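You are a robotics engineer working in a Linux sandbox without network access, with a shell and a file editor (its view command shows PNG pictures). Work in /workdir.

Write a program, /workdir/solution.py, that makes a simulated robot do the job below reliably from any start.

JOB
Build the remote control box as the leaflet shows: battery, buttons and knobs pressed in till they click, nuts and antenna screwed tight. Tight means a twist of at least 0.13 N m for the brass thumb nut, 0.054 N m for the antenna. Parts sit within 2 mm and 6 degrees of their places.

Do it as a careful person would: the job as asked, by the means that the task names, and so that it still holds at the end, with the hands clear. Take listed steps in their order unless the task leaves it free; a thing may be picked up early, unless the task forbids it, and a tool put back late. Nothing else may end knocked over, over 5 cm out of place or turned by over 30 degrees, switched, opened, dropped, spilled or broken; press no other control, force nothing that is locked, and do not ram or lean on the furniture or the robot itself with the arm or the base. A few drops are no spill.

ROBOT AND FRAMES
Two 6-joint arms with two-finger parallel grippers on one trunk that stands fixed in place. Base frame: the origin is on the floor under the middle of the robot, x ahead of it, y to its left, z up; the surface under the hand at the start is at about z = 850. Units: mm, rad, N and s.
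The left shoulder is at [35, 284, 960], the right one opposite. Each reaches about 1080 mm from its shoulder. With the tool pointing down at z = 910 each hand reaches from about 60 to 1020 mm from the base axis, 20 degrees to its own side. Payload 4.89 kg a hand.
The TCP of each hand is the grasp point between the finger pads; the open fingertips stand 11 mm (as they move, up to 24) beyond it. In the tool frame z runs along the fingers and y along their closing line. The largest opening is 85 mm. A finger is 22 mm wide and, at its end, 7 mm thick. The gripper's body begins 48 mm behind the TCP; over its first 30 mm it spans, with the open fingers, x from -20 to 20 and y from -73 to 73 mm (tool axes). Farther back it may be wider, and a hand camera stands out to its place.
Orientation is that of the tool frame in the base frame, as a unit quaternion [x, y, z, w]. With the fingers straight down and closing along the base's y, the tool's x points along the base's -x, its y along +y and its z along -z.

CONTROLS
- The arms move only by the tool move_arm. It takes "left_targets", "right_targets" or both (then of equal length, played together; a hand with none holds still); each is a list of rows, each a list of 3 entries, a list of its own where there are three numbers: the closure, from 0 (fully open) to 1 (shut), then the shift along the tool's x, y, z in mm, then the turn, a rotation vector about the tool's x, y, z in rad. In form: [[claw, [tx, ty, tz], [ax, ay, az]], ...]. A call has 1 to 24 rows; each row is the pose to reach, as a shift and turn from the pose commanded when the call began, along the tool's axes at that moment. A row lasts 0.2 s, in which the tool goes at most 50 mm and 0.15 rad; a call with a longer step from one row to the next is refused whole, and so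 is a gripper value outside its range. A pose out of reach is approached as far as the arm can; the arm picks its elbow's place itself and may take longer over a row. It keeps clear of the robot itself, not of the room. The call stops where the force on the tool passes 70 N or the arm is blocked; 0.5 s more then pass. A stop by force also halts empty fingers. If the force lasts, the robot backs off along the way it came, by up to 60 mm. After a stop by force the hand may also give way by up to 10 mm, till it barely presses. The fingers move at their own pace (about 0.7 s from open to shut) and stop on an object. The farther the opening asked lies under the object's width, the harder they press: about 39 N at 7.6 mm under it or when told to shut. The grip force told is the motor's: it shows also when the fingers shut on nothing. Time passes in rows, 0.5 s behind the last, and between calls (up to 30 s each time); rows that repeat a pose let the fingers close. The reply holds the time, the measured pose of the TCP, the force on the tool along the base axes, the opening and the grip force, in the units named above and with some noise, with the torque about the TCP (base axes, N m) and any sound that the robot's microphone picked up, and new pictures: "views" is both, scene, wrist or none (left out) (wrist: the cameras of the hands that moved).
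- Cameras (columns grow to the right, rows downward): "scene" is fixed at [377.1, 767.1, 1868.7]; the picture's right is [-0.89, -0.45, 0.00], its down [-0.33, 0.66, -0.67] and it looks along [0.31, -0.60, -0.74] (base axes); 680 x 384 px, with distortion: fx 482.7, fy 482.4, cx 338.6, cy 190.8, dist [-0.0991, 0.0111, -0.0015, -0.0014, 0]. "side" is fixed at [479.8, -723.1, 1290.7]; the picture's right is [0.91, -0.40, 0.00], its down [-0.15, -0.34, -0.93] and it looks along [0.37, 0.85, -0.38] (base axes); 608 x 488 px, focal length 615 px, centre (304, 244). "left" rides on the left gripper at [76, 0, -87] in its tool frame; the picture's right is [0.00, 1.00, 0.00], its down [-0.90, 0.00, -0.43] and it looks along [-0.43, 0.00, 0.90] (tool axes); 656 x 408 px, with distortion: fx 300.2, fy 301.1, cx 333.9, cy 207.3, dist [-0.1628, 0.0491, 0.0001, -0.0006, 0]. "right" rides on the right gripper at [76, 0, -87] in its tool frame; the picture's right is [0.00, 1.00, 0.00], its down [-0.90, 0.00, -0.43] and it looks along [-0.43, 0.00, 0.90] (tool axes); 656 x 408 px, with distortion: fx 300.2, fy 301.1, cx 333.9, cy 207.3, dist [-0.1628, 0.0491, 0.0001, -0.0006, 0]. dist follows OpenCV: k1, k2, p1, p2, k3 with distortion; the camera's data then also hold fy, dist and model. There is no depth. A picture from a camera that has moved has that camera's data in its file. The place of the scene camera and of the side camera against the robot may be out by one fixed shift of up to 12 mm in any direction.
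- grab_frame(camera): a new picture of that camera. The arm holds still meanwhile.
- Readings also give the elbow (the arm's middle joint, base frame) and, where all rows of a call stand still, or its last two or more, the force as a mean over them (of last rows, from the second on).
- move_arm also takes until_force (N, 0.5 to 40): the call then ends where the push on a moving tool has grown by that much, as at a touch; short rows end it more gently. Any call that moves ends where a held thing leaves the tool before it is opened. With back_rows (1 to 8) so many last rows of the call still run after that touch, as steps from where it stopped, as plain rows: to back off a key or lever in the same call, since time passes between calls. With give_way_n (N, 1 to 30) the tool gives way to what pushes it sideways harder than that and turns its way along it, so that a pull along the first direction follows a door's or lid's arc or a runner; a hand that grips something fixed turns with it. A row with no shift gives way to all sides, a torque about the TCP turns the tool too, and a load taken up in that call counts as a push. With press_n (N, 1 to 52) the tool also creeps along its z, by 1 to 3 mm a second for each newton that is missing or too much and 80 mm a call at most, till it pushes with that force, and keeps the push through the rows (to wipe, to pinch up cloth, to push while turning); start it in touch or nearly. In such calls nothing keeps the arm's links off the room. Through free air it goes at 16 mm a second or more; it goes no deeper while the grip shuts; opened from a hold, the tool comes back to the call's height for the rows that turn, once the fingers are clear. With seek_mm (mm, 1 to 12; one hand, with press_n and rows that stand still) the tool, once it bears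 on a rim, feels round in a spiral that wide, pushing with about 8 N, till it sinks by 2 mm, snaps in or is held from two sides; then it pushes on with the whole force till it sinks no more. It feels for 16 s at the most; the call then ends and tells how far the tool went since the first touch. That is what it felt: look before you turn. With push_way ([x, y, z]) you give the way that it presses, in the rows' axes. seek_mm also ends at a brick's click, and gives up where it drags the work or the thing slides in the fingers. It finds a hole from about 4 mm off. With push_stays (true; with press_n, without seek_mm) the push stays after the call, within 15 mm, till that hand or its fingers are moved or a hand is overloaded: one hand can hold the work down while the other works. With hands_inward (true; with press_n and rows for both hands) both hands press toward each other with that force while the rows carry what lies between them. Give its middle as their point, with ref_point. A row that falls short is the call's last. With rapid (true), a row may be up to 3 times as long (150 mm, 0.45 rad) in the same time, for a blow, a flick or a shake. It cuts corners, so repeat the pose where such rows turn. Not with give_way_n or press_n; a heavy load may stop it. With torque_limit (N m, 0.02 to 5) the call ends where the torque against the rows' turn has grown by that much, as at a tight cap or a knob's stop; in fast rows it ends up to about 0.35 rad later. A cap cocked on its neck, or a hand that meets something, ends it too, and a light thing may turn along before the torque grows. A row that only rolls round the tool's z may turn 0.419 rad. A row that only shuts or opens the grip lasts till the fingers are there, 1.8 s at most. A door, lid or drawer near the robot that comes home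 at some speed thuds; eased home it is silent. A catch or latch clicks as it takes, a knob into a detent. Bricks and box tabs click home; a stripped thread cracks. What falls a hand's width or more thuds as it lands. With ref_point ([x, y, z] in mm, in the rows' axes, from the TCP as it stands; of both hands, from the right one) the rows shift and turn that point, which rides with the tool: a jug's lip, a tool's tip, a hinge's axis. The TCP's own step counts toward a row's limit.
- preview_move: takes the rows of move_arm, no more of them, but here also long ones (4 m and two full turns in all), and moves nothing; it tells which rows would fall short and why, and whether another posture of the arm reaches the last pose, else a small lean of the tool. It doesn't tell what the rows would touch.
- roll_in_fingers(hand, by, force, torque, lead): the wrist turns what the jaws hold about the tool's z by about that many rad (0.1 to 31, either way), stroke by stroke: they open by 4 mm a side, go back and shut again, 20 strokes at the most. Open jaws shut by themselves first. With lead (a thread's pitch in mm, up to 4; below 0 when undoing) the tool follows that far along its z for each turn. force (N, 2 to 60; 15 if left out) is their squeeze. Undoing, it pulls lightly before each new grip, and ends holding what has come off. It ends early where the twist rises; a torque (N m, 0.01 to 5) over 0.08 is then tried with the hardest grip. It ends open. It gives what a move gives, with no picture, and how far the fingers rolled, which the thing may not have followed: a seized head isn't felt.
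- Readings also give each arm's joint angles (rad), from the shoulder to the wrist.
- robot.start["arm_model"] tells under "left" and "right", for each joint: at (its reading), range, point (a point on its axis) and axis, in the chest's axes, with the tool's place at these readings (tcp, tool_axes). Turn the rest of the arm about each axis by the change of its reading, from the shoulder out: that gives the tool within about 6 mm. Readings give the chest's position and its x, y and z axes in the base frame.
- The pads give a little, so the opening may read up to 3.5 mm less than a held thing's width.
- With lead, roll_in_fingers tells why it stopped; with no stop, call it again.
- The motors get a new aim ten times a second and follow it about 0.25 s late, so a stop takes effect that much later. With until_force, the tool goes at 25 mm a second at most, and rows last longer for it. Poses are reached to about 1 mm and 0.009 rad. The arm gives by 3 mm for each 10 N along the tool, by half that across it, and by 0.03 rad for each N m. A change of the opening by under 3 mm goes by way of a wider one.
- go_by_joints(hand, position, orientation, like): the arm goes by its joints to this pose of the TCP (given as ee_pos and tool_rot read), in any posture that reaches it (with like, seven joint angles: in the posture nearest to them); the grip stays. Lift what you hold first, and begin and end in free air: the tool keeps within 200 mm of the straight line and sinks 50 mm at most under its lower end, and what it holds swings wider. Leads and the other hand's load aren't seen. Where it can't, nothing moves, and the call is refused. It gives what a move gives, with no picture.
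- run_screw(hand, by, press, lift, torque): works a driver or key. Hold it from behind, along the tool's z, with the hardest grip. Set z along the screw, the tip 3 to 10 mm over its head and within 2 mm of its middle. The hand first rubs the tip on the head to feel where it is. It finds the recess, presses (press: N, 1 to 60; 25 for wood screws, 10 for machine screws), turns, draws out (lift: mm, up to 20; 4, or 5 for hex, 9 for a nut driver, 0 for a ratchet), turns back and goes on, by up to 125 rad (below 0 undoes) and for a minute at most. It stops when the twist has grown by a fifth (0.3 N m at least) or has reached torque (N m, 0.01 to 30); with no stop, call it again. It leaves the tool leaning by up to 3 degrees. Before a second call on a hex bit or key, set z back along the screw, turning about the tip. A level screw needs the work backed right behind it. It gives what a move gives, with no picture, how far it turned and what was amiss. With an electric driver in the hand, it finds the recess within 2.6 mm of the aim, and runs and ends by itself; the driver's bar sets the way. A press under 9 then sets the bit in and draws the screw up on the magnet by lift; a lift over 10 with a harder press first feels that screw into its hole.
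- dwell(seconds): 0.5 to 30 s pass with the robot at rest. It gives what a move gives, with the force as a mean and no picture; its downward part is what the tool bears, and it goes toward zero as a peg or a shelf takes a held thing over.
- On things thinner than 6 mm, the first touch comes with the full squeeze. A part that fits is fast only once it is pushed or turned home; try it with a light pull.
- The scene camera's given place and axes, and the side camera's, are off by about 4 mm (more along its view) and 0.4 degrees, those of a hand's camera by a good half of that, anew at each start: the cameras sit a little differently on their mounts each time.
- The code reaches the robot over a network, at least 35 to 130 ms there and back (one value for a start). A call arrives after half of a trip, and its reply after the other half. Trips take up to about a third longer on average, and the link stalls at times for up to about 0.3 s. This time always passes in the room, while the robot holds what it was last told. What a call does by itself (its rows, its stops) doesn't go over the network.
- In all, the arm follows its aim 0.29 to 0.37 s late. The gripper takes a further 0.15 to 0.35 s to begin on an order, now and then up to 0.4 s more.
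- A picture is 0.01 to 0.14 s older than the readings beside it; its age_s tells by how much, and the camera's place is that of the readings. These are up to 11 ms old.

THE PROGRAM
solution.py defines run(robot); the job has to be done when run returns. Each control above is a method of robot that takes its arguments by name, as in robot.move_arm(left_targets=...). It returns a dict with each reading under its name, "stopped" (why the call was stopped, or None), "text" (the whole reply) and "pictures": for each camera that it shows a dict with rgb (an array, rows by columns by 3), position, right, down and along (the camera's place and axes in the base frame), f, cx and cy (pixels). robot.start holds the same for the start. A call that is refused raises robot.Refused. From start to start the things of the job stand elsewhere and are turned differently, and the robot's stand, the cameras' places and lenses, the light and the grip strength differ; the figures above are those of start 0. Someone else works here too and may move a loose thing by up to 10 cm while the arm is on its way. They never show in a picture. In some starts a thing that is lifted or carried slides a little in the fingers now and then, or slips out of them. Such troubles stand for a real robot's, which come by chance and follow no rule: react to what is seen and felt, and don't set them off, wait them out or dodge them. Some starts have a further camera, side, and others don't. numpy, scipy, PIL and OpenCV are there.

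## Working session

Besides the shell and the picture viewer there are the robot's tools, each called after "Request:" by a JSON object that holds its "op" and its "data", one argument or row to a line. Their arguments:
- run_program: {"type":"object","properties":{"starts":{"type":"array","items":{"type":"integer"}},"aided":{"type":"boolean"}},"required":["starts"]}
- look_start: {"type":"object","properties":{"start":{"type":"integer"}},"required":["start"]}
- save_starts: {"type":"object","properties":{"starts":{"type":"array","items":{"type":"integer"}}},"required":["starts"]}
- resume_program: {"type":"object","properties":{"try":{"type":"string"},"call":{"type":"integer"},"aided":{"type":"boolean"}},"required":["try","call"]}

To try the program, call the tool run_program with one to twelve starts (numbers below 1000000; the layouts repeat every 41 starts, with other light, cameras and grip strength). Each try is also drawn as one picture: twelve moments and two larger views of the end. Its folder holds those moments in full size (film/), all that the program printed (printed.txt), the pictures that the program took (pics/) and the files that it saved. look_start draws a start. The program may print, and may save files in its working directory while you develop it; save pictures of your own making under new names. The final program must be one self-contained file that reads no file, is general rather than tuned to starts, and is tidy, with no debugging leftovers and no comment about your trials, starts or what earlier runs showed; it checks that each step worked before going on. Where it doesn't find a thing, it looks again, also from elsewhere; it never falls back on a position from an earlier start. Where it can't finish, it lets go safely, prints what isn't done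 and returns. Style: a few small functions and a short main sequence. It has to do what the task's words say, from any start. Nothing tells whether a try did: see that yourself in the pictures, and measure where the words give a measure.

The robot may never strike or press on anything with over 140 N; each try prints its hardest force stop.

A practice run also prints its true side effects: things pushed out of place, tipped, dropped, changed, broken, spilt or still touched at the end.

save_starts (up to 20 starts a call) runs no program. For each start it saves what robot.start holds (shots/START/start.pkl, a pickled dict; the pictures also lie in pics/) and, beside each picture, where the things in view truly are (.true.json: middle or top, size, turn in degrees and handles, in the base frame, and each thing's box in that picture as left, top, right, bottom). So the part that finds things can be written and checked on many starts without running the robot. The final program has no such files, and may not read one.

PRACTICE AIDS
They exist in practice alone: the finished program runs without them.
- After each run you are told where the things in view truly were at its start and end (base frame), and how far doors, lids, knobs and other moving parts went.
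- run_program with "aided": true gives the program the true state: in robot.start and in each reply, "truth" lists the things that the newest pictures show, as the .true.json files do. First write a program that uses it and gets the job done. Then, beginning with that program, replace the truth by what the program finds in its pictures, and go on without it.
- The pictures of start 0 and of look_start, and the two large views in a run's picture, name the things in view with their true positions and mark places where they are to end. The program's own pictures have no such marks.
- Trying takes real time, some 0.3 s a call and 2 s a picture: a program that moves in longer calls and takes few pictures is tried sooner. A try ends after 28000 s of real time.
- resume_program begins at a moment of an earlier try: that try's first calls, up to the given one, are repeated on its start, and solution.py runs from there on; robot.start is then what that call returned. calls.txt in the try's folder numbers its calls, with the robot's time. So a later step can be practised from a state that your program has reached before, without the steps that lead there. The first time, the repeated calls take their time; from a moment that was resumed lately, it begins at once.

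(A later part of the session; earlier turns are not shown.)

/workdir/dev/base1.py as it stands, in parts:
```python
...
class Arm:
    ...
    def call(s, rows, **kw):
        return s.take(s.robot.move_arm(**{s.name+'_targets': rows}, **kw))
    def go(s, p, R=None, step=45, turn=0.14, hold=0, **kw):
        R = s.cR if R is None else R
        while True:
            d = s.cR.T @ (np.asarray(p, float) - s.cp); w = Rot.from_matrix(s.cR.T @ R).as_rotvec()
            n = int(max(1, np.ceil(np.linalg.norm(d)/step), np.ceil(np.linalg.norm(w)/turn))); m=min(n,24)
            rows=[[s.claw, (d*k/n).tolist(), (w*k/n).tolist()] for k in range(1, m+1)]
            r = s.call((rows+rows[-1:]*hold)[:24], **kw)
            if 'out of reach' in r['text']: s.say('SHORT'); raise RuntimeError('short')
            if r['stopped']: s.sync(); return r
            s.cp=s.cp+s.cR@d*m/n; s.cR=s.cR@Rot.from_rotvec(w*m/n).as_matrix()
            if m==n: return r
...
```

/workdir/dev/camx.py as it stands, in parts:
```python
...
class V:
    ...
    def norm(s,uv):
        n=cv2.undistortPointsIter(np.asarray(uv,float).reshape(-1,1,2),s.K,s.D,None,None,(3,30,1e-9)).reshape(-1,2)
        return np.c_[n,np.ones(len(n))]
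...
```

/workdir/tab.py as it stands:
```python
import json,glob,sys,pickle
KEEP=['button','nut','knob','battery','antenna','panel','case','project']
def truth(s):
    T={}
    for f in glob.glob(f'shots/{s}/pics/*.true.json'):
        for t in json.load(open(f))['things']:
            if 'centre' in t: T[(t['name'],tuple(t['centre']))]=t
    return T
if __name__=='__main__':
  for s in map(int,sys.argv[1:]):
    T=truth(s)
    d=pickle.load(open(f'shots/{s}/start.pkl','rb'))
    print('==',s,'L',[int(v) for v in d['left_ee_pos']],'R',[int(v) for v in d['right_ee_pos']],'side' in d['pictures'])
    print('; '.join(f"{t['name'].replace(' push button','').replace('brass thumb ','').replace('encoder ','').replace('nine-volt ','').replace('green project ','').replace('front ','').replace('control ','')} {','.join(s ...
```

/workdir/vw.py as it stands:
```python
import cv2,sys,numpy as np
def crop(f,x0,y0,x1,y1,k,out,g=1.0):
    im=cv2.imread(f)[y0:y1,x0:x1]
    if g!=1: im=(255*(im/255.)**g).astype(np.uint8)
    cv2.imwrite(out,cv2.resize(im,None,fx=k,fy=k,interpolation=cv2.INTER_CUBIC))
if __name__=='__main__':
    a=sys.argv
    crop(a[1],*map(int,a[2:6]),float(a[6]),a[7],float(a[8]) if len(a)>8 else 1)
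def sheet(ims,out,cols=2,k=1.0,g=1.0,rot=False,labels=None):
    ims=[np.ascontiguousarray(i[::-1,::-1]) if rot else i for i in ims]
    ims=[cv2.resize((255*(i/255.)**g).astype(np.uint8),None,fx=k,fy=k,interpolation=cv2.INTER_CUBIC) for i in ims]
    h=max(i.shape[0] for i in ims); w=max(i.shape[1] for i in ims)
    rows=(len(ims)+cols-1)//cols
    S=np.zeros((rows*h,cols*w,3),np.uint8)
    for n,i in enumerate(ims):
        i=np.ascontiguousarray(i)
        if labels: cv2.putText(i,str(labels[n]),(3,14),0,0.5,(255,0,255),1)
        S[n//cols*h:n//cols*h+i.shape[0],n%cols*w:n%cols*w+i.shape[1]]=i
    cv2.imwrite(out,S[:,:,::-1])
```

View /workdir/v/s.png

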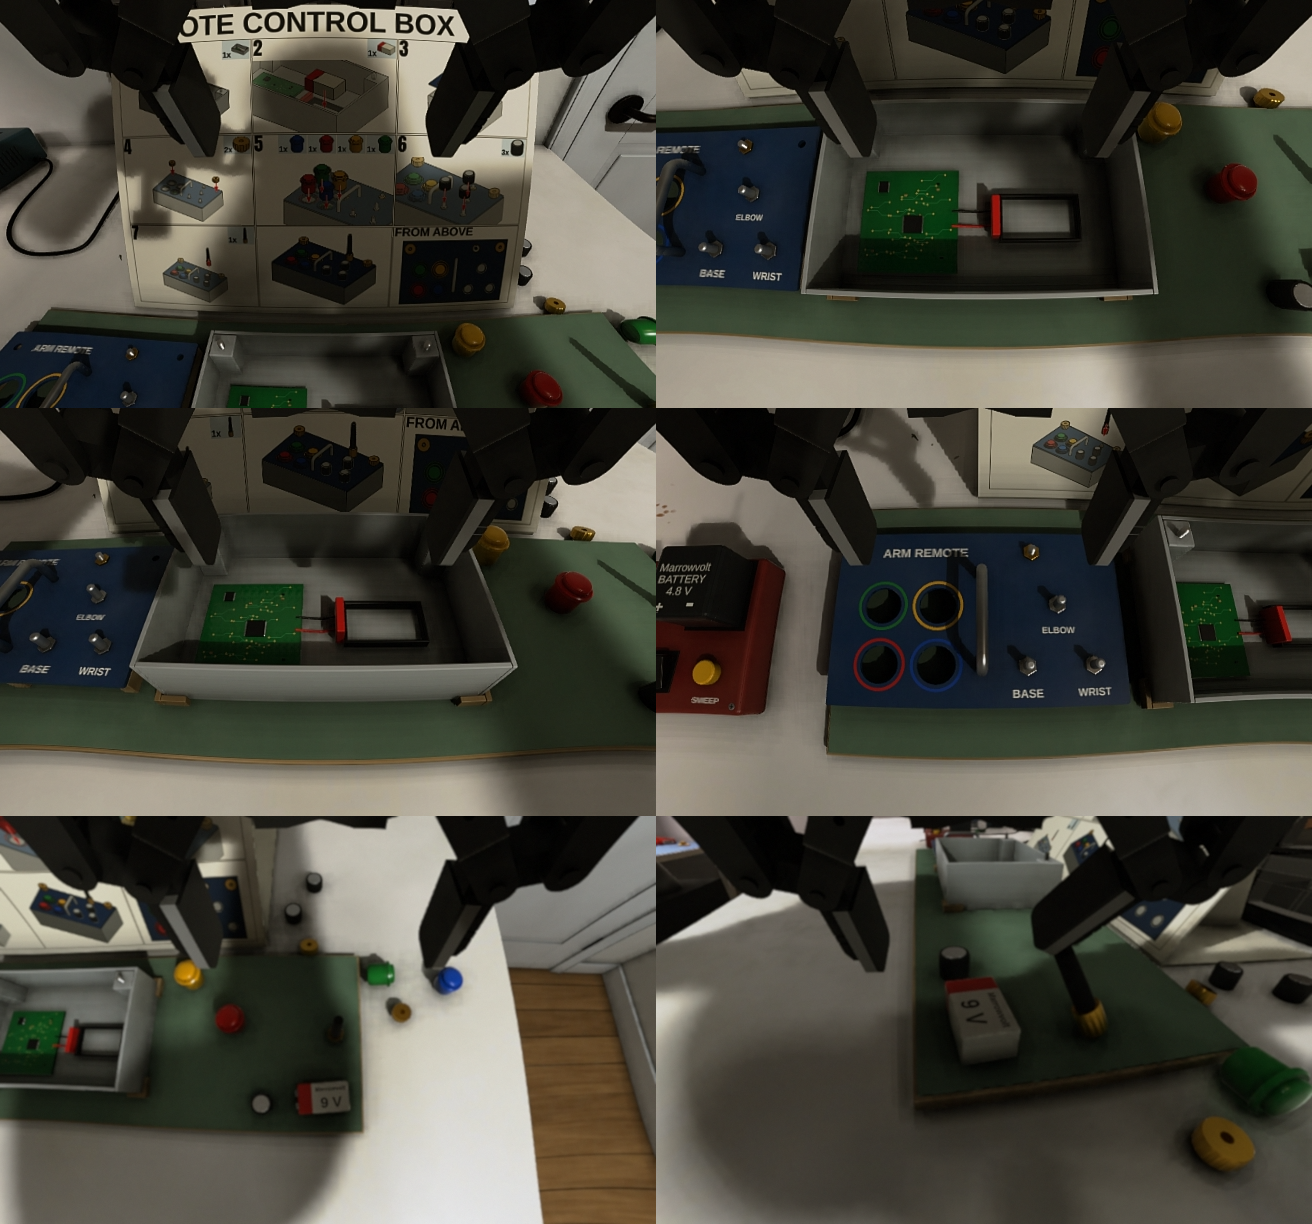

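```bash
cd /workdir && python3 -c "
import pickle,numpy as np
np.set_printoptions(precision=3,suppress=True,linewidth=200)
d=pickle.load(open('shots/0/start.pkl','rb'))
print([k for k in d])
import json
print(json.dumps(d['arm_model'])[:2600])
print({k:v for k,v in d['pictures']['left'].items() if k!='rgb'})
for s in (0,1,5,9,17,33):
    d=pickle.load(open(f'shots/{s}/start.pkl','rb'))
    print(s,d['chest position'],d['chest axes'])
"; python3 dev/reach.py
```

```text
['stopped', 'text', 'clock', 'left_ee_pos', 'left_tool_rot', 'left_contact_force', 'left_ft_torque', 'left_finger_gap', 'left_finger_force', 'left_joint angles', 'left_elbow', 'right_ee_pos', 'right_tool_rot', 'right_contact_force', 'right_ft_torque', 'right_finger_gap', 'right_finger_force', 'right_joint angles', 'right_elbow', 'chest position', 'chest axes', 'pictures', 'arm_model']
{"left": {"at": [0.18274, 0.01292, 0.0, 1.51529, 1.52821, 1.5708, 0.18256], "range": [[-2.96706, 2.96706], [-1.65806, 1.95477], [0.0, 0.0], [0.03491, 2.86234], [-1.15192, 4.76475], [-2.96706, 2.96706], [-3.05433, 3.05433]], "point": [[60.0, 420.0, 0.0], [34.9, 284.3, 0.0], [34.9, 284.3, 0.0], [64.1, 412.1, 425.0], [449.2, 340.9, 441.7], [426.2, 216.1, 441.7], [524.5, 197.9, 341.7]], "axis": [[0.0, 0.0, -1.0], [0.1817, 0.9833, 0.0], [0.0, 0.0, 0.0], [0.1817, 0.9833, 0.0], [-0.1817, -0.9833, 0.0], [0.9833, -0.1817, 0.0001], [-0.0001, 0.0001, 1.0]], "slides": [false, false, false, false, false, false, false], "tcp": [524.5, 197.9, 199.6], "tool_axes": [[-1.0, 0.0003, -0.0001], [0.0003, 1.0, -0.0001], [0.0001, -0.0001, -1.0]]}, "right": {"at": [0.11886, -0.04398, 0.0, 1.48056, 1.43658, 1.5708, 0.11886], "range": [[-2.96706, 2.96706], [-1.65806, 1.95477], [0.0, 0.0], [0.03491, 2.86234], [-1.15192, 4.76475], [-2.96706, 2.96706], [-3.05433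, 3.05433]], "point": [[60.0, -420.0, 0.0], [43.7, -283.0, 0.0], [43.7, -283.0, 0.0], [40.6, -415.3, 424.6], [426.4, -369.2, 477.0], [411.3, -243.1, 477.0], [510.6, -231.3, 377.1]], "axis": [[0.0, 0.0, 1.0], [-0.1185, 0.993, 0.0], [0.0, 0.0, 0.0], [-0.1185, 0.993, 0.0], [0.1185, -0.993, 0.0], [-0.993, -0.1185, 0.0], [0.0, 0.0001, -1.0]], "slides": [false, false, false, false, false, false, false], "tcp": [510.6, -231.3, 235.0], "tool_axes": [[-1.0, 0.0002, 0.0], [0.0002, 1.0, 0.0001], [0.0, 0.0001, -1.0]]}}
{'position': array([ 449.4,  197.6, 1246.1]), 'right': array([ 0.001,  1.   , -0.001]), 'down': array([ 0.902, -0.   ,  0.431]), 'along': array([ 0.431, -0.001, -0.902]), 'f': 300.2, 'cx': 333.9, 'cy': 207.3, 'fy': 301.1, 'dist': array([-0.163,  0.049,  0.   , -0.001,  0.   ]), 'model': 'radial', 'age_s': 0.037}
0 [0.0, -0.0, 959.9] [[1.0, -0.0002, 0.0], [0.0002, 1.0, 0.0], [0.0, 0.0, 1.0]]
1 [-0.1, 0.3, 959.9] [[1.0, 0.0, 0.0], [0.0, 1.0, 0.0], [0.0, 0.0, 1.0]]
5 [0.1, -0.0, 960.1] [[1.0, 0.0, 0.0], [0.0, 1.0, 0.0], [0.0, 0.0, 1.0]]
9 [-0.0, 0.1, 960.0] [[1.0, 0.0002, 0.0], [-0.0002, 1.0, 0.0], [0.0, 0.0, 1.0]]
17 [0.2, 0.1, 960.1] [[1.0, 0.0, 0.0], [0.0, 1.0, 0.0], [0.0, 0.0, 1.0]]
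33 [-0.1, -0.0, 960.1] [[1.0, 0.0, 0.0], [0.0, 1.0, 0.0], [0.0, 0.0, 1.0]]
0 [828. 120.] -90.0 bat:0/3 hand:0/12 nL:0/34 nR:3/11 gr:0/23 kn:0/8 ant:0/17 | panel 0 88 | parts 30
1 [776. -41.] -135.0 bat:0/0 hand:0/0 nL:7/5 nR:0/0 gr:0/0 kn:0/0 ant:2/0 | panel 2 -44 | parts 0
2 [741. -76.] -135.0 bat:0/0 hand:0/0 nL:4/0 nR:0/0 gr:0/0 kn:0/0 ant:0/0 | panel 0 115 | parts 0
3 [741. -76.] -135.0 bat:0/0 hand:0/0 nL:4/0 nR:0/0 gr:0/0 kn:0/0 ant:0/0 | panel 2 0 | parts 0
4 [812.  65.] -135.0 bat:0/0 hand:0/3 nL:5/24 nR:0/0 gr:0/17 kn:0/0 ant:0/0 | panel 0 -24 | parts 0
5 [847.  30.] -135.0 bat:0/0 hand:0/5 nL:15/27 nR:4/0 gr:5/20 kn:0/0 ant:6/1 | panel 18 0 | parts 0
6 [ 776. -112.] -135.0 bat:0/0 hand:2/0 nL:15/0 nR:10/0 gr:6/0 kn:3/0 ant:11/0 | panel 13 0 | parts 0
7 [741. -76.] -135.0 bat:0/0 hand:0/0 nL:4/0 nR:0/0 gr:0/0 kn:0/0 ant:0/0 | panel 2 0 | parts 0
8 [812. -76.] -135.0 bat:0/0 hand:4/0 nL:18/8 nR:11/0 gr:9/2 kn:4/0 ant:13/0 | panel 3 35 | parts 0
9 [812.  65.] -135.0 bat:0/0 hand:0/3 nL:5/24 nR:0/0 gr:0/17 kn:0/0 ant:0/0 | panel 7 -88 | parts 0
10 [728. 120.] -90.0 bat:0/0 hand:0/0 nL:0/14 nR:0/0 gr:0/5 kn:0/0 ant:0/0 | panel 0 -91 | parts 0
11 [ 812. -147.] -135.0 bat:6/0 hand:13/0 nL:27/3 nR:22/0 gr:17/0 kn:13/0 ant:23/0 | panel 22 -115 | parts 0
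12 [847.  30.] -135.0 bat:0/0 hand:0/5 nL:15/27 nR:4/0 gr:5/20 kn:0/0 ant:6/1 | panel 2 -86 | parts 0
13 [778.  70.] -90.0 bat:0/0 hand:0/0 nL:0/16 nR:0/0 gr:0/6 kn:0/0 ant:0/2 | panel 0 -73 | parts 27
14 [847.  30.] -135.0 bat:0/0 hand:0/5 nL:15/27 nR:4/0 gr:5/20 kn:0/0 ant:6/1 | panel 6 80 | parts 40
15 [ 776. -112.] -135.0 bat:0/0 hand:2/0 nL:15/0 nR:10/0 gr:6/0 kn:3/0 ant:11/0 | panel 0 -104 | parts 0
16 [776. -41.] -135.0 bat:0/0 hand:0/0 nL:7/5 nR:0/0 gr:0/0 kn:0/0 ant:2/0 | panel 3 -46 | parts 0
17 [776. -41.] -135.0 bat:0/0 hand:0/0 nL:7/5 nR:0/0 gr:0/0 kn:0/0 ant:2/0 | panel 7 0 | parts 0
18 [741. -76.] -135.0 bat:0/0 hand:0/0 nL:4/0 nR:0/0 gr:0/0 kn:0/0 ant:0/0 | panel 0 -155 | parts 0
19 [812.  65.] -135.0 bat:0/0 hand:0/3 nL:5/24 nR:0/0 gr:0/17 kn:0/0 ant:0/0 | panel 2 -16 | parts 0
20 [847. 100.] -135.0 bat:0/2 hand:0/13 nL:9/38 nR:0/0 gr:0/29 kn:0/3 ant:0/8 | panel 12 -73 | parts 0
21 [778.  70.] -90.0 bat:0/0 hand:0/0 nL:0/16 nR:0/0 gr:0/6 kn:0/0 ant:0/2 | panel 0 0 | parts 8
22 [678.  70.] -90.0 bat:0/0 hand:0/0 nL:0/0 nR:0/0 gr:0/0 kn:0/0 ant:0/0 | panel 0 0 | parts 0
23 [847.  30.] -135.0 bat:0/0 hand:0/5 nL:15/27 nR:4/0 gr:5/20 kn:0/0 ant:6/1 | panel 15 173 | parts 0
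24 [812. -76.] -135.0 bat:0/0 hand:4/0 nL:18/8 nR:11/0 gr:9/2 kn:4/0 ant:13/0 | panel 17 0 | parts 0
25 [778.  70.] -90.0 bat:0/0 hand:0/0 nL:0/16 nR:0/0 gr:0/6 kn:0/0 ant:0/2 | panel 0 -104 | parts 1
26 [847.  30.] -135.0 bat:0/0 hand:0/5 nL:15/27 nR:4/0 gr:5/20 kn:0/0 ant:6/1 | panel 18 0 | parts 0
27 [882. -76.] -135.0 bat:10/0 hand:17/2 nL:35/23 nR:24/0 gr:23/16 kn:16/0 ant:26/0 | panel 36 0 | parts 0
28 [812. -76.] -135.0 bat:0/0 hand:4/0 nL:18/8 nR:11/0 gr:9/2 kn:4/0 ant:13/0 | panel 17 0 | parts 0
29 [ 847. -112.] -135.0 bat:8/0 hand:14/0 nL:31/12 nR:23/0 gr:20/5 kn:15/0 ant:24/0 | panel 15 -35 | parts 0
30 [812.  65.] -135.0 bat:0/0 hand:0/3 nL:5/24 nR:0/0 gr:0/17 kn:0/0 ant:0/0 | panel 8 0 | parts 0
31 [847.  30.] -135.0 bat:0/0 hand:0/5 nL:15/27 nR:4/0 gr:5/20 kn:0/0 ant:6/1 | panel 14 -53 | parts 0
32 [ 847. -112.] -135.0 bat:8/0 hand:14/0 nL:31/12 nR:23/0 gr:20/5 kn:15/0 ant:24/0 | panel 18 -11 | parts 0
33 [578.  70.] -90.0 bat:0/0 hand:0/0 nL:0/0 nR:0/0 gr:0/0 kn:0/0 ant:0/0 | panel 0 0 | parts 0
34 [776. -41.] -135.0 bat:0/0 hand:0/0 nL:7/5 nR:0/0 gr:0/0 kn:0/0 ant:2/0 | panel 7 0 | parts 0
35 [776. -41.] -135.0 bat:0/0 hand:0/0 nL:7/5 nR:0/0 gr:0/0 kn:0/0 ant:2/0 | panel 0 -89 | parts 0
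36 [776. -41.] -135.0 bat:0/0 hand:0/0 nL:7/5 nR:0/0 gr:0/0 kn:0/0 ant:2/0 | panel 7 0 | parts 0
37 [812.  -5.] -135.0 bat:0/0 hand:0/0 nL:11/15 nR:2/0 gr:2/9 kn:0/0 ant:4/0 | panel 8 13 | parts 0
38 [847. -41.] -135.0 bat:0/0 hand:6/0 nL:22/19 nR:12/0 gr:12/12 kn:6/0 ant:15/0 | panel 23 0 | parts 0
39 [678.  70.] -90.0 bat:0/0 hand:0/0 nL:0/0 nR:0/0 gr:0/0 kn:0/0 ant:0/0 | panel 0 122 | parts 0
```

```bash
cd /workdir && python3 -c "
import pickle
from vw import sheet
ims=[]
for s in range(0,40,2):
    d=pickle.load(open(f'shots/{s}/start.pkl','rb')); ims.append(d['pictures']['scene']['rgb'])
sheet(ims,'v/s.png',4,0.6,1.0,False,labels=list(range(0,40,2)))
"
```

```text
(no output)
```

View /workdir/v/s.png

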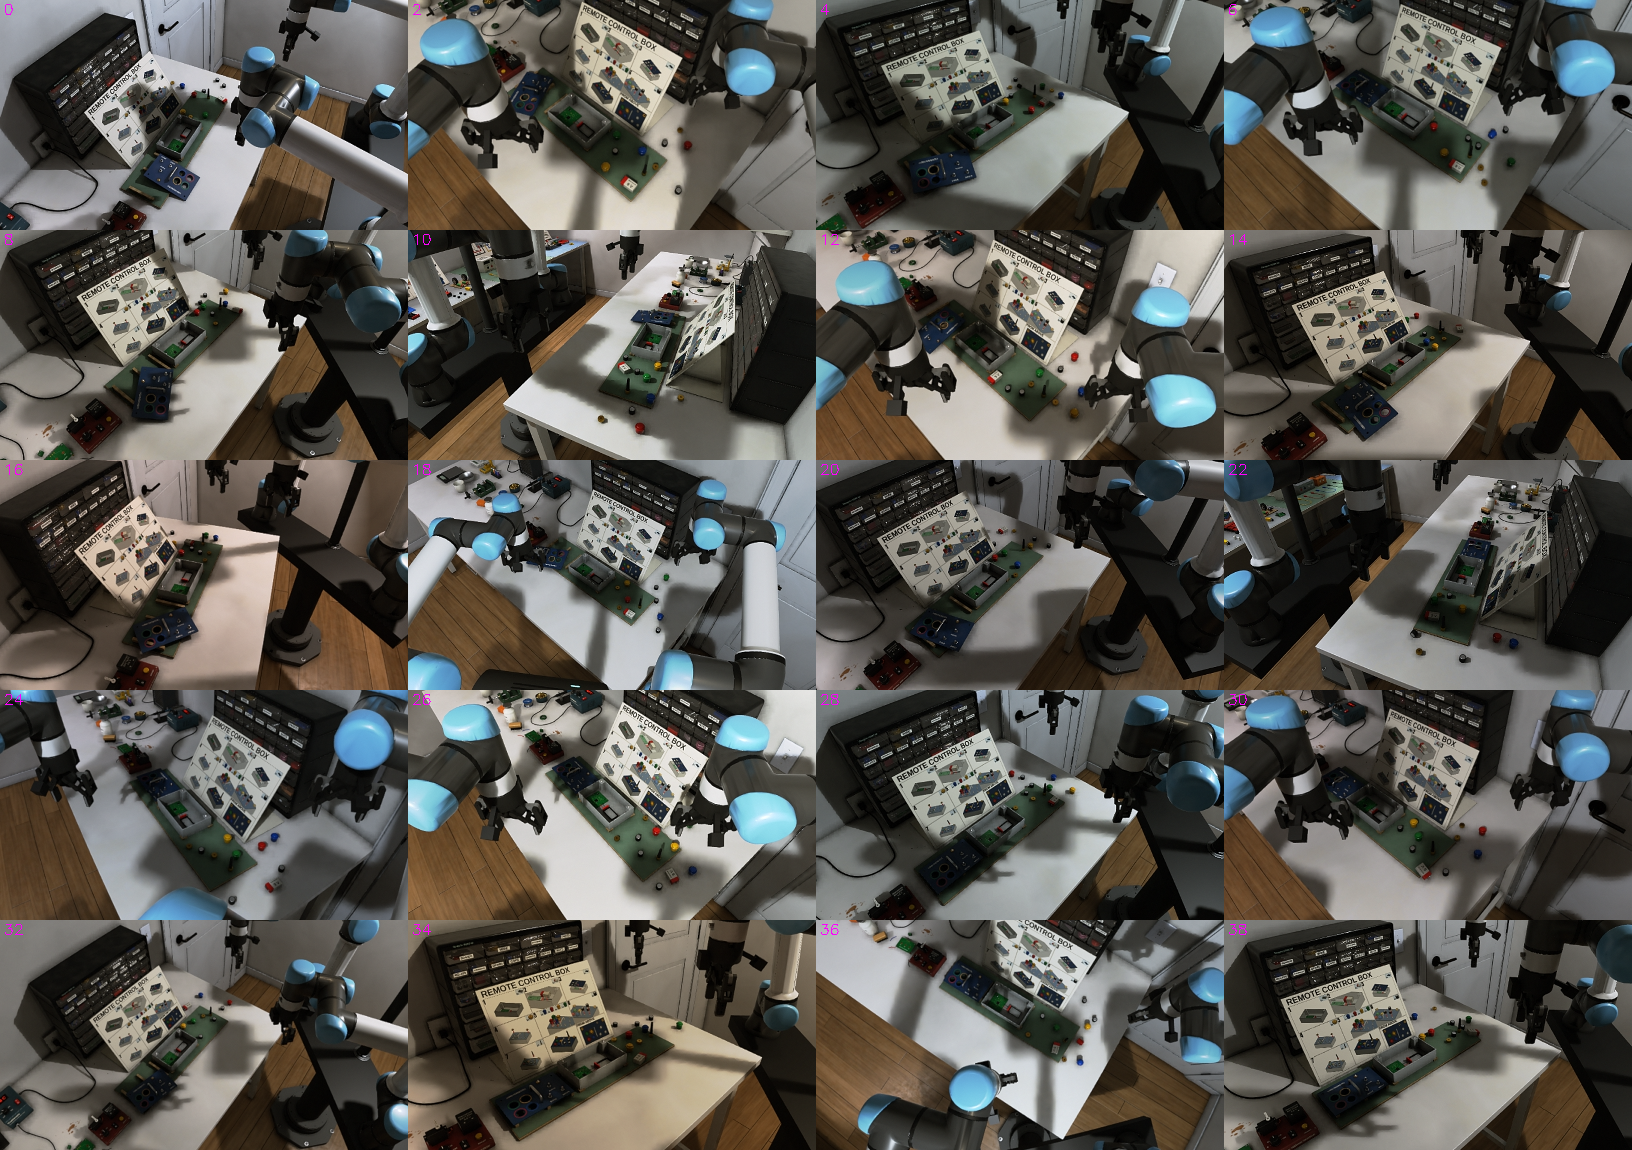

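```bash
cd /workdir && mkdir -p src && python3 - <<'E'
import pickle,numpy as np,json,glob
from tab import truth
# positions of non-part things in the case frame
for s in (0,1,10,22,27,36):
    T=list(truth(s).values()); an=[t for t in T if t['name']=='antenna'][0]; y=np.radians(an['yaw'])
    R=np.array([[np.cos(y),-np.sin(y),0],[np.sin(y),np.cos(y),0],[0,0,1]]); c=np.array(an['centre'])-R@[285,2,0]; c[2]=0
    print(s)
    seen=set()
    for f in glob.glob(f'shots/{s}/pics/*.true.json'):
        for t in json.load(open(f))['things']:
            if any(k in t['name'] for k in ['push button','thumb','encoder','nine','antenna']): continue
            k=t.get('centre') or t.get('top') or t.get('middle')
            if k is None or t['name'] in seen: continue
            seen.add(t['name'])
            print('  ',t['name'],(R.T@(np.array(k)-c)).round(),t.get('size'),t.get('yaw'))
E
```

```text
0
   front panel [-182.  -70.  881.] [190.0, 116.0, 39.0] -2.0
   control case [  0.   0. 886.] [190.0, 116.0, 54.0] -90.0
   green project board [  0.   0. 861.] [624.0, 184.0, 23.0] -90.0
1
   front panel [-240.  -38.  884.] [190.0, 116.0, 39.0] -179.0
   motors drawer [ 178.  390. 1157.] None None
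   fifth-lowest-row far-right drawer [ 179.  387. 1112.] None None
   fourth-lowest-row far-right drawer [ 178.  390. 1067.] None None
   breadboard [ 149.  372. 1195.] [46.0, 35.0, 8.0] -141.0
10
   front panel [-211.  -59.  883.] [190.0, 116.0, 39.0] 179.0
   control case [  0.   0. 886.] [190.0, 116.0, 54.0] -90.0
   green project board [  0.   0. 861.] [624.0, 184.0, 23.0] -90.0
   sweep button [-388.  -41.  883.] None None
   battery pack [-392.   13.  896.] [44.0, 48.0, 30.0] -90.0
22
   front panel [-210.    0.  884.] [190.0, 116.0, 39.0] -90.0
   control case [  0.   0. 886.] [190.0, 116.0, 54.0] -90.0
   green project board [  0.   0. 861.] [624.0, 184.0, 23.0] -90.0
   sweep button [-388.  -41.  883.] None None
   battery pack [-392.   13.  896.] [44.0, 48.0, 30.0] -90.0
27
   front panel [-210.    1.  884.] [190.0, 116.0, 39.0] -135.0
36
   front panel [-211.   -0.  884.] [190.0, 116.0, 39.0] -135.0
   relay [ 190.  332. 1110.] [22.0, 18.0, 20.0] -135.0
   light switch [ 363.  477. 1111.] None None
   fifth-lowest-row far-right drawer [ 178.  387. 1112.] None None
   motors drawer [ 178.  390. 1157.] None None
```

```bash
cd /workdir && cat > src/a_geometry.py <<'E'
"""Build the remote control box: battery, panel, thumb nuts, buttons, knobs and antenna.

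Lengths are in mm and angles in degrees. A pose is a 4 x 4 matrix in the robot's base frame.
Things are modelled as convex pieces; the same models serve to find them in the pictures and to
keep the hands clear of them.
"""
import itertools

import cv2
import numpy as np
from scipy import ndimage
from scipy.spatial import ConvexHull
from scipy.spatial.transform import Rotation

TABLE = 850.0
UP = np.array([0.0, 0.0, 1.0])


class Trouble(Exception):
    """A step did not work."""


# ---------------------------------------------------------------- geometry

def shift(x=0.0, y=0.0, z=0.0):
    pose = np.eye(4)
    pose[:3, 3] = x, y, z
    return pose


def turn(vector):
    """Pose (or poses) turned by a rotation vector (or vectors)."""
    vector = np.asarray(vector, float)
    pose = np.tile(np.eye(4), vector.shape[:-1] + (1, 1))
    pose[..., :3, :3] = Rotation.from_rotvec(vector, degrees=True).as_matrix()
    return pose


def spin(angle):
    return turn(np.multiply.outer(angle, UP))


def pitch(angle):
    return turn(np.multiply.outer(angle, [0, 1, 0]))


def apply(pose, points):
    return np.asarray(points, float) @ np.swapaxes(pose[..., :3, :3], -1, -2) + pose[..., None, :3, 3]


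def place_of(pose):
    return pose[..., :3, 3]


def tilt_of(pose):
    """How far the z axis leans from the vertical, up or down."""
    return np.degrees(np.arccos(np.clip(np.abs(pose[..., 2, 2]), 0, 1)))


def rotation_of(pose):
    return Rotation.from_matrix(pose[..., :3, :3]).as_rotvec(degrees=True)


def raised(pose, height):
    return shift(z=height) @ pose


def unit(vector):
    return vector / np.linalg.norm(vector, axis=-1, keepdims=True)


def distance(a, b):
    return np.linalg.norm(np.subtract(a, b), axis=-1)


def grid(*ranges):
    return np.array(list(itertools.product(*ranges)), float)


def lathe(*profile, at=(0, 0)):
    """Corners of a round piece; the profile is a list of (radius, height)."""
    angles = np.linspace(0, 2 * np.pi, 24, endpoint=False)
    return np.array([(at[0] + r * np.cos(a), at[1] + r * np.sin(a), z) for r, z in profile for a in angles])


DOWN = pitch(180)
E
cat > src/d_motion.py <<'E'


# ---------------------------------------------------------------- keeping clear

def tip_length(opening):
    """How far the fingertips stand beyond the TCP."""
    return np.sqrt(57 ** 2 - (opening / 2 - 5) ** 2) - 32


def finger_points(opening):
    """Points on the outside of both fingers, in the tool frame."""
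    points = []
    for back in np.arange(0, 49, 4):
        thickness = np.interp(back, [0, 5, 48], [7, 12.5, 30.5])
        outline = [(x, 1) for x in np.linspace(-11, 11, 7)] + list(grid([-11, 11], [0, 0.35, 0.7]))
        points += [(x, side * (opening / 2 + share * thickness), tip_length(opening) - back)
                   for x, share in outline for side in (-1, 1)]
    return np.array(points)


def body_points(opening):
    """Points on the gripper's body, its camera and the flange, in the tool frame."""
    half = max(63, opening / 2 + 31)
    return np.vstack([grid(np.linspace(-20, 20, 4), np.linspace(-half, half, 11), [-28 - opening / 6]),
                      grid([-20, 20], np.linspace(-half, half, 9), [-55, -78]),
                      grid(np.linspace(35, 102, 6), np.linspace(-25, 25, 4), [-72, -98, -125]),
                      lathe((42, -85), (42, -115), (55, -145), (55, -190))])


class Room:
    """A height map of all that the hands must not touch."""
    CORNER = np.array([100, -900])
    MARGINS = [(1, 7), (3, 11), (8, 20)]

    def __init__(self):
        self.fixed = np.full((1400, 1800), TABLE, np.float32)
        self.update([])

    def add(self, heights, thing):
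        for _, corners in SHAPES[thing.kind]:
            if np.ptp(corners[:, 2]) == 0:
                continue
            corners = apply(thing.pose, corners) - [*self.CORNER, 0]
            low, high = np.clip([corners.min(0)[:2], corners.max(0)[:2] + 2], 0, heights.shape).astype(int)
            x, y = np.mgrid[low[0]:high[0], low[1]:high[1]]
            top, bottom = np.full(x.shape, np.inf), np.full(x.shape, -np.inf)
            for a, b, c, d in np.unique(ConvexHull(corners).equations.round(5), axis=0):
                level = -(a * x + b * y + d) / (c or 1e-6)
                top, bottom = (np.minimum(top, level), bottom) if c >= 0 else (top, np.maximum(bottom, level))
            heights[x, y] = np.maximum(heights[x, y], np.where(top >= bottom, top, 0))

    def update(self, things):
        heights = self.fixed.copy()
        for thing in things:
            self.add(heights, thing)
        self.maps, grown = {}, 0
        for margin in sorted(np.ravel(self.MARGINS)):
            size = 2 * (margin - grown) + 1
            heights = cv2.dilate(heights, cv2.getStructuringElement(cv2.MORPH_ELLIPSE, (size, size)))
            self.maps[margin], grown = heights, margin

    def above(self, points, margin):
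        """Height of the points over all that stands within the margin."""
        cells = np.clip(np.rint(points[..., :2]).astype(int) - self.CORNER, 0, np.subtract(self.fixed.shape, 1))
        return points[..., 2] - self.maps[margin][cells[..., 0], cells[..., 1]]

    def clearance(self, arm, poses, opening):
        """For each tool pose 0 if the hand would touch something, else 1 (barely clear) to 3 (well clear)."""
        fingers = apply(poses, finger_points(opening))
        body = np.concatenate([apply(poses, body_points(opening)), arm.wrist_points(poses)], axis=-2)
        return sum((self.above(fingers, near).min(-1) > 0.7) & (self.above(body, far).min(-1) > far)
                   for near, far in self.MARGINS)


# ---------------------------------------------------------------- the arms

class Arm:
    """One arm with its gripper and camera. It keeps track of the commanded pose, called the aim."""

    def __init__(self, robot, name, room):
        self.robot, self.name, self.room = robot, name, room
        self.side = 1 if name == 'left' else -1
        self.base = np.add(robot.start['chest position'], robot.start['arm_model'][name]['point'][0])
        self.camera = Camera()
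        self.read(robot.start)
        self.aim, self.opening, self.load = self.pose, 85.0, np.zeros((0, 3))

    def read(self, reply):
        self.pose = shift(*reply[self.name + '_ee_pos'])
        self.pose[:3, :3] = Rotation.from_quat(reply[self.name + '_tool_rot']).as_matrix()
        self.force = np.array(reply[self.name + '_contact_force'])
        self.torque = np.array(reply[self.name + '_ft_torque'])
        self.gap, self.squeeze = reply[self.name + '_finger_gap'], reply[self.name + '_finger_force']
        self.text, self.stopped = reply['text'], reply['stopped']

    def wrist(self, place, along):
        """The wrist's centre, the axis of its middle joint and the normal of the arm's plane."""
        centre = place - 242 * along
        out = (centre - self.base)[..., :2]
        swing = np.arctan2(out[..., 1], out[..., 0]) + self.side * np.arcsin(134 / np.maximum(distance(out, 0), 134))
        normal = np.stack([-np.sin(swing), np.cos(swing), 0 * swing], -1)
        return centre, unit(np.cross(along, normal)), normal

    def wrist_points(self, poses):
        centre, axis, normal = self.wrist(place_of(poses), poses[..., :3, 2])
        joints = np.stack([centre, centre - 100 * axis, centre - 100 * axis + 134 * self.side * normal], -2)
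        ball = lathe((30, -55), (65, -20))[::2]
        return (joints[..., None, :] + ball).reshape(*joints.shape[:-2], -1, 3)

    def stretch(self, place, along):
        """Distance from the shoulder to the forearm's end."""
        centre, axis, normal = self.wrist(place, along)
        return distance(centre - 100 * axis + 134 * self.side * normal, self.base)

    def roll(self, poses):
        """Angle of the last joint."""
        _, axis, _ = self.wrist(place_of(poses), poses[..., :3, 2])
        return np.degrees(np.arctan2((axis * poses[..., :3, 1]).sum(-1), -(axis * poses[..., :3, 0]).sum(-1)))

    def reaches(self, poses):
        stretch = self.stretch(place_of(poses), poses[..., :3, 2])
        return (stretch < 803) & (stretch > 280) & (np.abs(self.roll(poses)) < 163)

    def posed(self, place, along, roll):
        """The tool pose with this direction and roll, drawn toward the shoulder until it is in reach."""
        while self.stretch(place, along) > 805:
            place = place - 2 * unit((place - self.base) * [1, 1, 0])
        _, axis, _ = self.wrist(place, along)
        x = -(turn(roll * along)[:3, :3] @ axis)
        pose = shift(*place)
        pose[:3, :3] = np.column_stack([x, np.cross(along, x), along])
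        return pose

    def line(self, start, goal, step=42):
        """Poses along a straight line, with the last joint kept away from its stops."""
        ends = np.array([[*place_of(p), *p[:3, 2], self.roll(p)] for p in (start, goal)])
        count = max(1, int(np.ceil(distance(*ends[:, :3]) / step)))
        while True:
            path = [self.posed(v[:3], unit(v[3:6]), v[6]) for v in np.linspace(*ends, count + 1)[1:-1]] + [goal]
            steps = np.linalg.inv([start] + path[:-1]) @ path
            if distance(rotation_of(steps), 0).max() < 8.3 and distance(place_of(steps), 0).max() < 48:
                return path
            count += 1

    def play(self, poses, **options):
        """Run through the poses, one a row. Returns whether the last was reached."""
        for first in range(0, len(poses), 24):
            chunk = np.array(poses[first:first + 24])
            steps = np.linalg.inv(self.aim) @ chunk
            rows, last = [], np.zeros(3)
            for move, angles in zip(place_of(steps), np.radians(rotation_of(steps))):
                last = angles - 2 * np.pi * unit(angles) if distance(angles, last) > np.pi else angles
                rows.append([1 - self.opening / 85, move.tolist(), last.tolist()])
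            self.read(self.robot.move_arm(**{self.name + '_targets': rows}, **options))
            self.aim = chunk[-1].copy()
            if distance(rotation_of(np.linalg.inv(self.aim) @ self.pose), 0) > 1.5:
                self.aim = self.pose.copy()
            if self.stopped or 'press_n' in options or 'out of reach' in self.text:
                self.aim[:3, 3] = place_of(self.pose)
                return False
        return True

    def move(self, *poses):
        """Move through free air along straight lines."""
        path = [p for start, goal in zip([self.aim, *poses], poses) for p in self.line(start, goal)]
        if not self.play(path):
            raise Trouble(f'the {self.name} arm was stopped: {self.stopped or "out of reach"}')
        error = place_of(self.pose) - place_of(self.aim)
        self.aim[:3, 3] += error * (0.8 if distance(error, 0) > 1.5 else 0.25)

    def grip(self, opening):
        self.opening = float(np.clip(opening, 0, 85))
        self.play([self.aim])

    def lifted(self, pose, height):
        place = place_of(pose) + UP * max(0, height - pose[2, 3])
        return self.posed(place, pose[:3, 2], self.roll(pose))

    def is_clear(self, path):
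        path = np.array(path)
        points = apply(path, np.vstack([finger_points(self.opening)[:26], self.load]))
        return self.room.above(points, 11).min() > 10 and self.room.clearance(self, path, self.opening).min() == 3

    def travel(self, goal):
        """Go to the goal on the lowest way that is well clear of everything."""
        lowest = max(self.aim[2, 3], goal[2, 3])
        for climb, detour in sorted(grid(range(0, 200, 20), [0, 100, 200]).tolist(), key=lambda way: 2 * way[0] + way[1]):
            ends = [self.lifted(pose, lowest + climb) for pose in (self.aim, goal)]
            back = [shift(*detour * self.room.front) @ pose for pose in ends] if detour else []
            corners = [ends[0], *[self.lifted(pose, 0) for pose in back], ends[1]]
            if self.is_clear([p for a, b in zip(corners, corners[1:]) for p in [a] + self.line(a, b, 12)]):
                corners = [p for p in corners if min(np.abs(p - self.aim).max(), np.abs(p - goal).max()) > 0.1]
                return self.move(*corners, goal)
        raise Trouble('no clear way')

    def heading(self, point):
        return np.degrees(np.arctan2(*(point - self.base)[1::-1]))

    def viewpoint(self, point, standoff, roll):
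        """A pose that points the tool at the point, as steeply as the arm can."""
        for lean, aside, more in sorted(grid(range(0, 61, 5), [0, -40, 40], range(0, 200, 25)).tolist(),
                                        key=lambda way: way[0] + abs(way[1]) / 4 + way[2] / 2):
            facing = spin(self.heading(point) + aside) @ pitch(-lean) @ spin(roll - aside) @ DOWN
            pose = shift(*point) @ facing @ shift(z=-standoff - more)
            if self.reaches(pose) and self.is_clear([pose]):
                return pose
        raise Trouble('no place to look from')

    def look(self):
        return View(self.robot.grab_frame(camera=self.name)['pictures'][self.name], self)

    def look_at(self, point, standoff, rolls):
        views = []
        for roll in sorted(rolls, key=lambda roll: abs(roll + self.roll(self.aim))):
            self.travel(self.viewpoint(point, standoff, roll))
            views.append(self.look())
        return views

    def park(self):
        goal = shift(450, 470 * self.side, 1120) @ DOWN
        if distance(place_of(self.pose), place_of(goal)) > 20:
            self.travel(goal)
E
cat > /tmp/t.py <<'E'
import time
exec(open('/workdir/src/a_geometry.py').read())
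class Thing:
    def __init__(s,kind,pose): s.kind,s.pose=kind,pose
class Camera: pass
SHAPES={'bench':[(None,grid([-312,312],[-92,92],[0,9])),(None,np.vstack([grid([-212,212],[102,300],[0]),grid([-212,212],[290,300],[267])])),(None,grid([-265,265],[320,600],[0,355]))]}
exec(open('/workdir/src/d_motion.py').read())
t=time.time(); r=Room(); print(time.time()-t); t=time.time()
r.add(r.fixed,Thing('bench',shift(800,0,850)@spin(-135))); print(time.time()-t); t=time.time()
r.update([]); print(time.time()-t)
import pickle
class R: start=pickle.load(open('/workdir/shots/0/start.pkl','rb'))
for n in ('left','right'):
    a=Arm(R,n,r); print(a.roll(a.pose),R.start[n+'_joint angles'], np.abs(a.posed(place_of(a.pose),a.pose[:3,2],a.roll(a.pose))-a.pose).max())
    print(a.roll(a.pose@spin(30)), a.roll(spin(0)@shift(*place_of(a.pose))@spin(30)@DOWN))
t=time.time(); p=a.viewpoint(np.array([1000,-200,870.]),100,40); print(p.round(2),a.roll(p),time.time()-t)
E
python3 /tmp/t.py
```

```text
0.24526667594909668
0.1388847827911377
0.16332721710205078
-10.480506079097545 [0.183, 0.012, 0.0, 1.515, 1.529, 1.571, 0.183] 1.906082081471644e-17
19.51949392090245 -40.48050607909755
6.787416123754355 [0.119, -0.044, 0.0, 1.48, 1.436, 1.571, 0.119] 1.2834792875703477e-17
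36.787416123754355 -23.212583876245642
[[-5.70000e-01 -6.40000e-01  5.10000e-01  8.97630e+02]
 [-8.10000e-01  5.20000e-01 -2.60000e-01 -1.48230e+02]
 [-1.00000e-01 -5.60000e-01 -8.20000e-01  1.03383e+03]
 [ 0.00000e+00  0.00000e+00  0.00000e+00  1.00000e+00]] -43.450681208375215 0.33260154724121094
```

```bash
cd /workdir && cat > dev/ds1.py <<'E'
import pickle, time
LOG=open('log.txt','w')
def log(*a): print(*a,file=LOG,flush=True)
DATA=[]
class Thing:
    def __init__(s,kind,pose): s.kind,s.pose=kind,pose
class Camera: pass
class Spy:
    def __init__(s,robot): s.r=robot; s.start=robot.start; s.truth={}
    def move_arm(s,**k): s.last=s.r.move_arm(**k); return s.last
    def grab_frame(s,**k):
        s.last=s.r.grab_frame(**k)
        for t in s.last.get('truth',[]):
            if 'centre' in t: s.truth[(t['name'],tuple(np.round(np.array(t['centre']))))]=t
        return s.last
TAG=['']
class View:
    def __init__(s,pic,arm):
        DATA.append(dict(tag=TAG[0],pic=pic,arm=arm.name,tool=arm.pose.copy(),opening=arm.gap,truth=arm.robot.last.get('truth'),clock=arm.robot.last['clock']))
SHAPES={'bench':[(None,grid([-312,312],[-92,92],[0,9])),(None,np.vstack([grid([-212,212],[102,300],[0]),grid([-212,212],[290,300],[267])])),(None,grid([-265,265],[320,600],[0,355])),
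  (None,grid([-95,95],[-58,58],[0,63])),(None,grid([-500,-355],[-70,50],[0,65])),(None,grid([-340,-100],[-160,100],[0,60])),(None,lathe((10,0),(10,75),at=(285,2)))]}
CASES=@CASES@
def run(robot):
    robot=Spy(robot); room=Room()
    key=tuple(round(v) for v in robot.start['left_ee_pos']); cx,cy,yaw,parts=CASES[key]
    C=shift(cx,cy,850)@spin(yaw); room.front=-C[:3,1]
    room.add(room.fixed,Thing('bench',C)); room.update([])
    L,R=Arm(robot,'left',room),Arm(robot,'right',room)
    def at(*p): return apply(C,[p])[0]
    try:
        R.park()
        TAG[0]='caseL'; L.look_at(at(0,0,30),130,[-50,0,50])
        TAG[0]='panelfar'; L.look_at(at(-210,-20,25),190,[0])
        TAG[0]='panel'; L.look_at(np.array([p for n,p in parts if 'panel' in n][0])-[0,0,8],120,[-50,0,50])
        L.park()
        TAG[0]='caseR'; R.look_at(at(0,0,30),130,[-50,0,50])
        TAG[0]='survey'
        for p in ((200,-30),(380,-30),(350,160)): R.look_at(at(*p,10),200,[0])
        for n,p in parts:
            if 'panel' in n: continue
            TAG[0]=(n,p)
            try: R.look_at(np.array(p),90,[-45,45])
            except Trouble as e: log(n,p,e)
        R.park()
    finally:
        log('clock',robot.last['clock'],len(DATA))
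        for d in DATA: d['pic']['rgb']=cv2.imencode('.png',d['pic']['rgb'])[1]
        pickle.dump(dict(views=DATA,case=C),open('data.pkl','wb'))
E
python3 - <<'E'
import pickle,numpy as np
from tab import truth
C={}
for s in range(40):
    T=list(truth(s).values()); an=[t for t in T if t['name']=='antenna'][0]; y=np.radians(an['yaw'])
    R=np.array([[np.cos(y),-np.sin(y),0],[np.sin(y),np.cos(y),0],[0,0,1]]); c=np.array(an['centre'])-R@[285,2,0]
    d=pickle.load(open(f'shots/{s}/start.pkl','rb'))
    parts=[(t['name'],t['centre']) for t in T if any(k in t['name'] for k in ['push button','thumb','encoder','nine','antenna','front panel'])]
    parts.sort(key=lambda p:p[1][1])
    C[tuple(round(v) for v in d['left_ee_pos'])]=(round(float(c[0]),1),round(float(c[1]),1),an['yaw'],parts)
    print(s,len(parts),[ (t['name'][:9],t['tilt']) for t in T if t.get('tilt')])
src=open('src/a_geometry.py').read()+open('src/d_motion.py').read()+open('dev/ds1.py').read().replace('@CASES@',repr(C))
open('solution.py','w').write(src)
E
```

```text
0 12 [('front pan', 12)]
1 12 []
2 12 []
3 12 [('blue push', 83)]
4 12 [('front pan', 10), ('encoder k', 86)]
5 12 [('encoder k', 86)]
6 12 [('blue push', 83)]
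7 12 []
8 12 [('front pan', 8), ('nine-volt', 25), ('encoder k', 27)]
9 12 []
10 12 [('front pan', 8)]
11 12 [('green pus', 83)]
12 12 [('front pan', 11)]
13 12 [('front pan', 11)]
14 12 [('front pan', 10)]
15 12 [('front pan', 12), ('brass thu', 50), ('encoder k', 25)]
16 12 []
17 12 [('blue push', 83)]
18 12 [('front pan', 8)]
19 12 [('red push ', 83)]
20 12 []
21 12 [('brass thu', 19), ('green pus', 83)]
22 12 [('encoder k', 90)]
23 12 []
24 12 []
25 12 [('front pan', 4)]
26 12 []
27 12 []
28 12 []
29 12 [('front pan', 9)]
30 12 [('nine-volt', 21)]
31 12 [('green pus', 83)]
32 12 []
33 12 []
34 12 []
35 12 [('front pan', 5)]
36 12 [('red push ', 83)]
37 12 [('nine-volt', 13)]
38 12 [('nine-volt', 15)]
39 12 []
```

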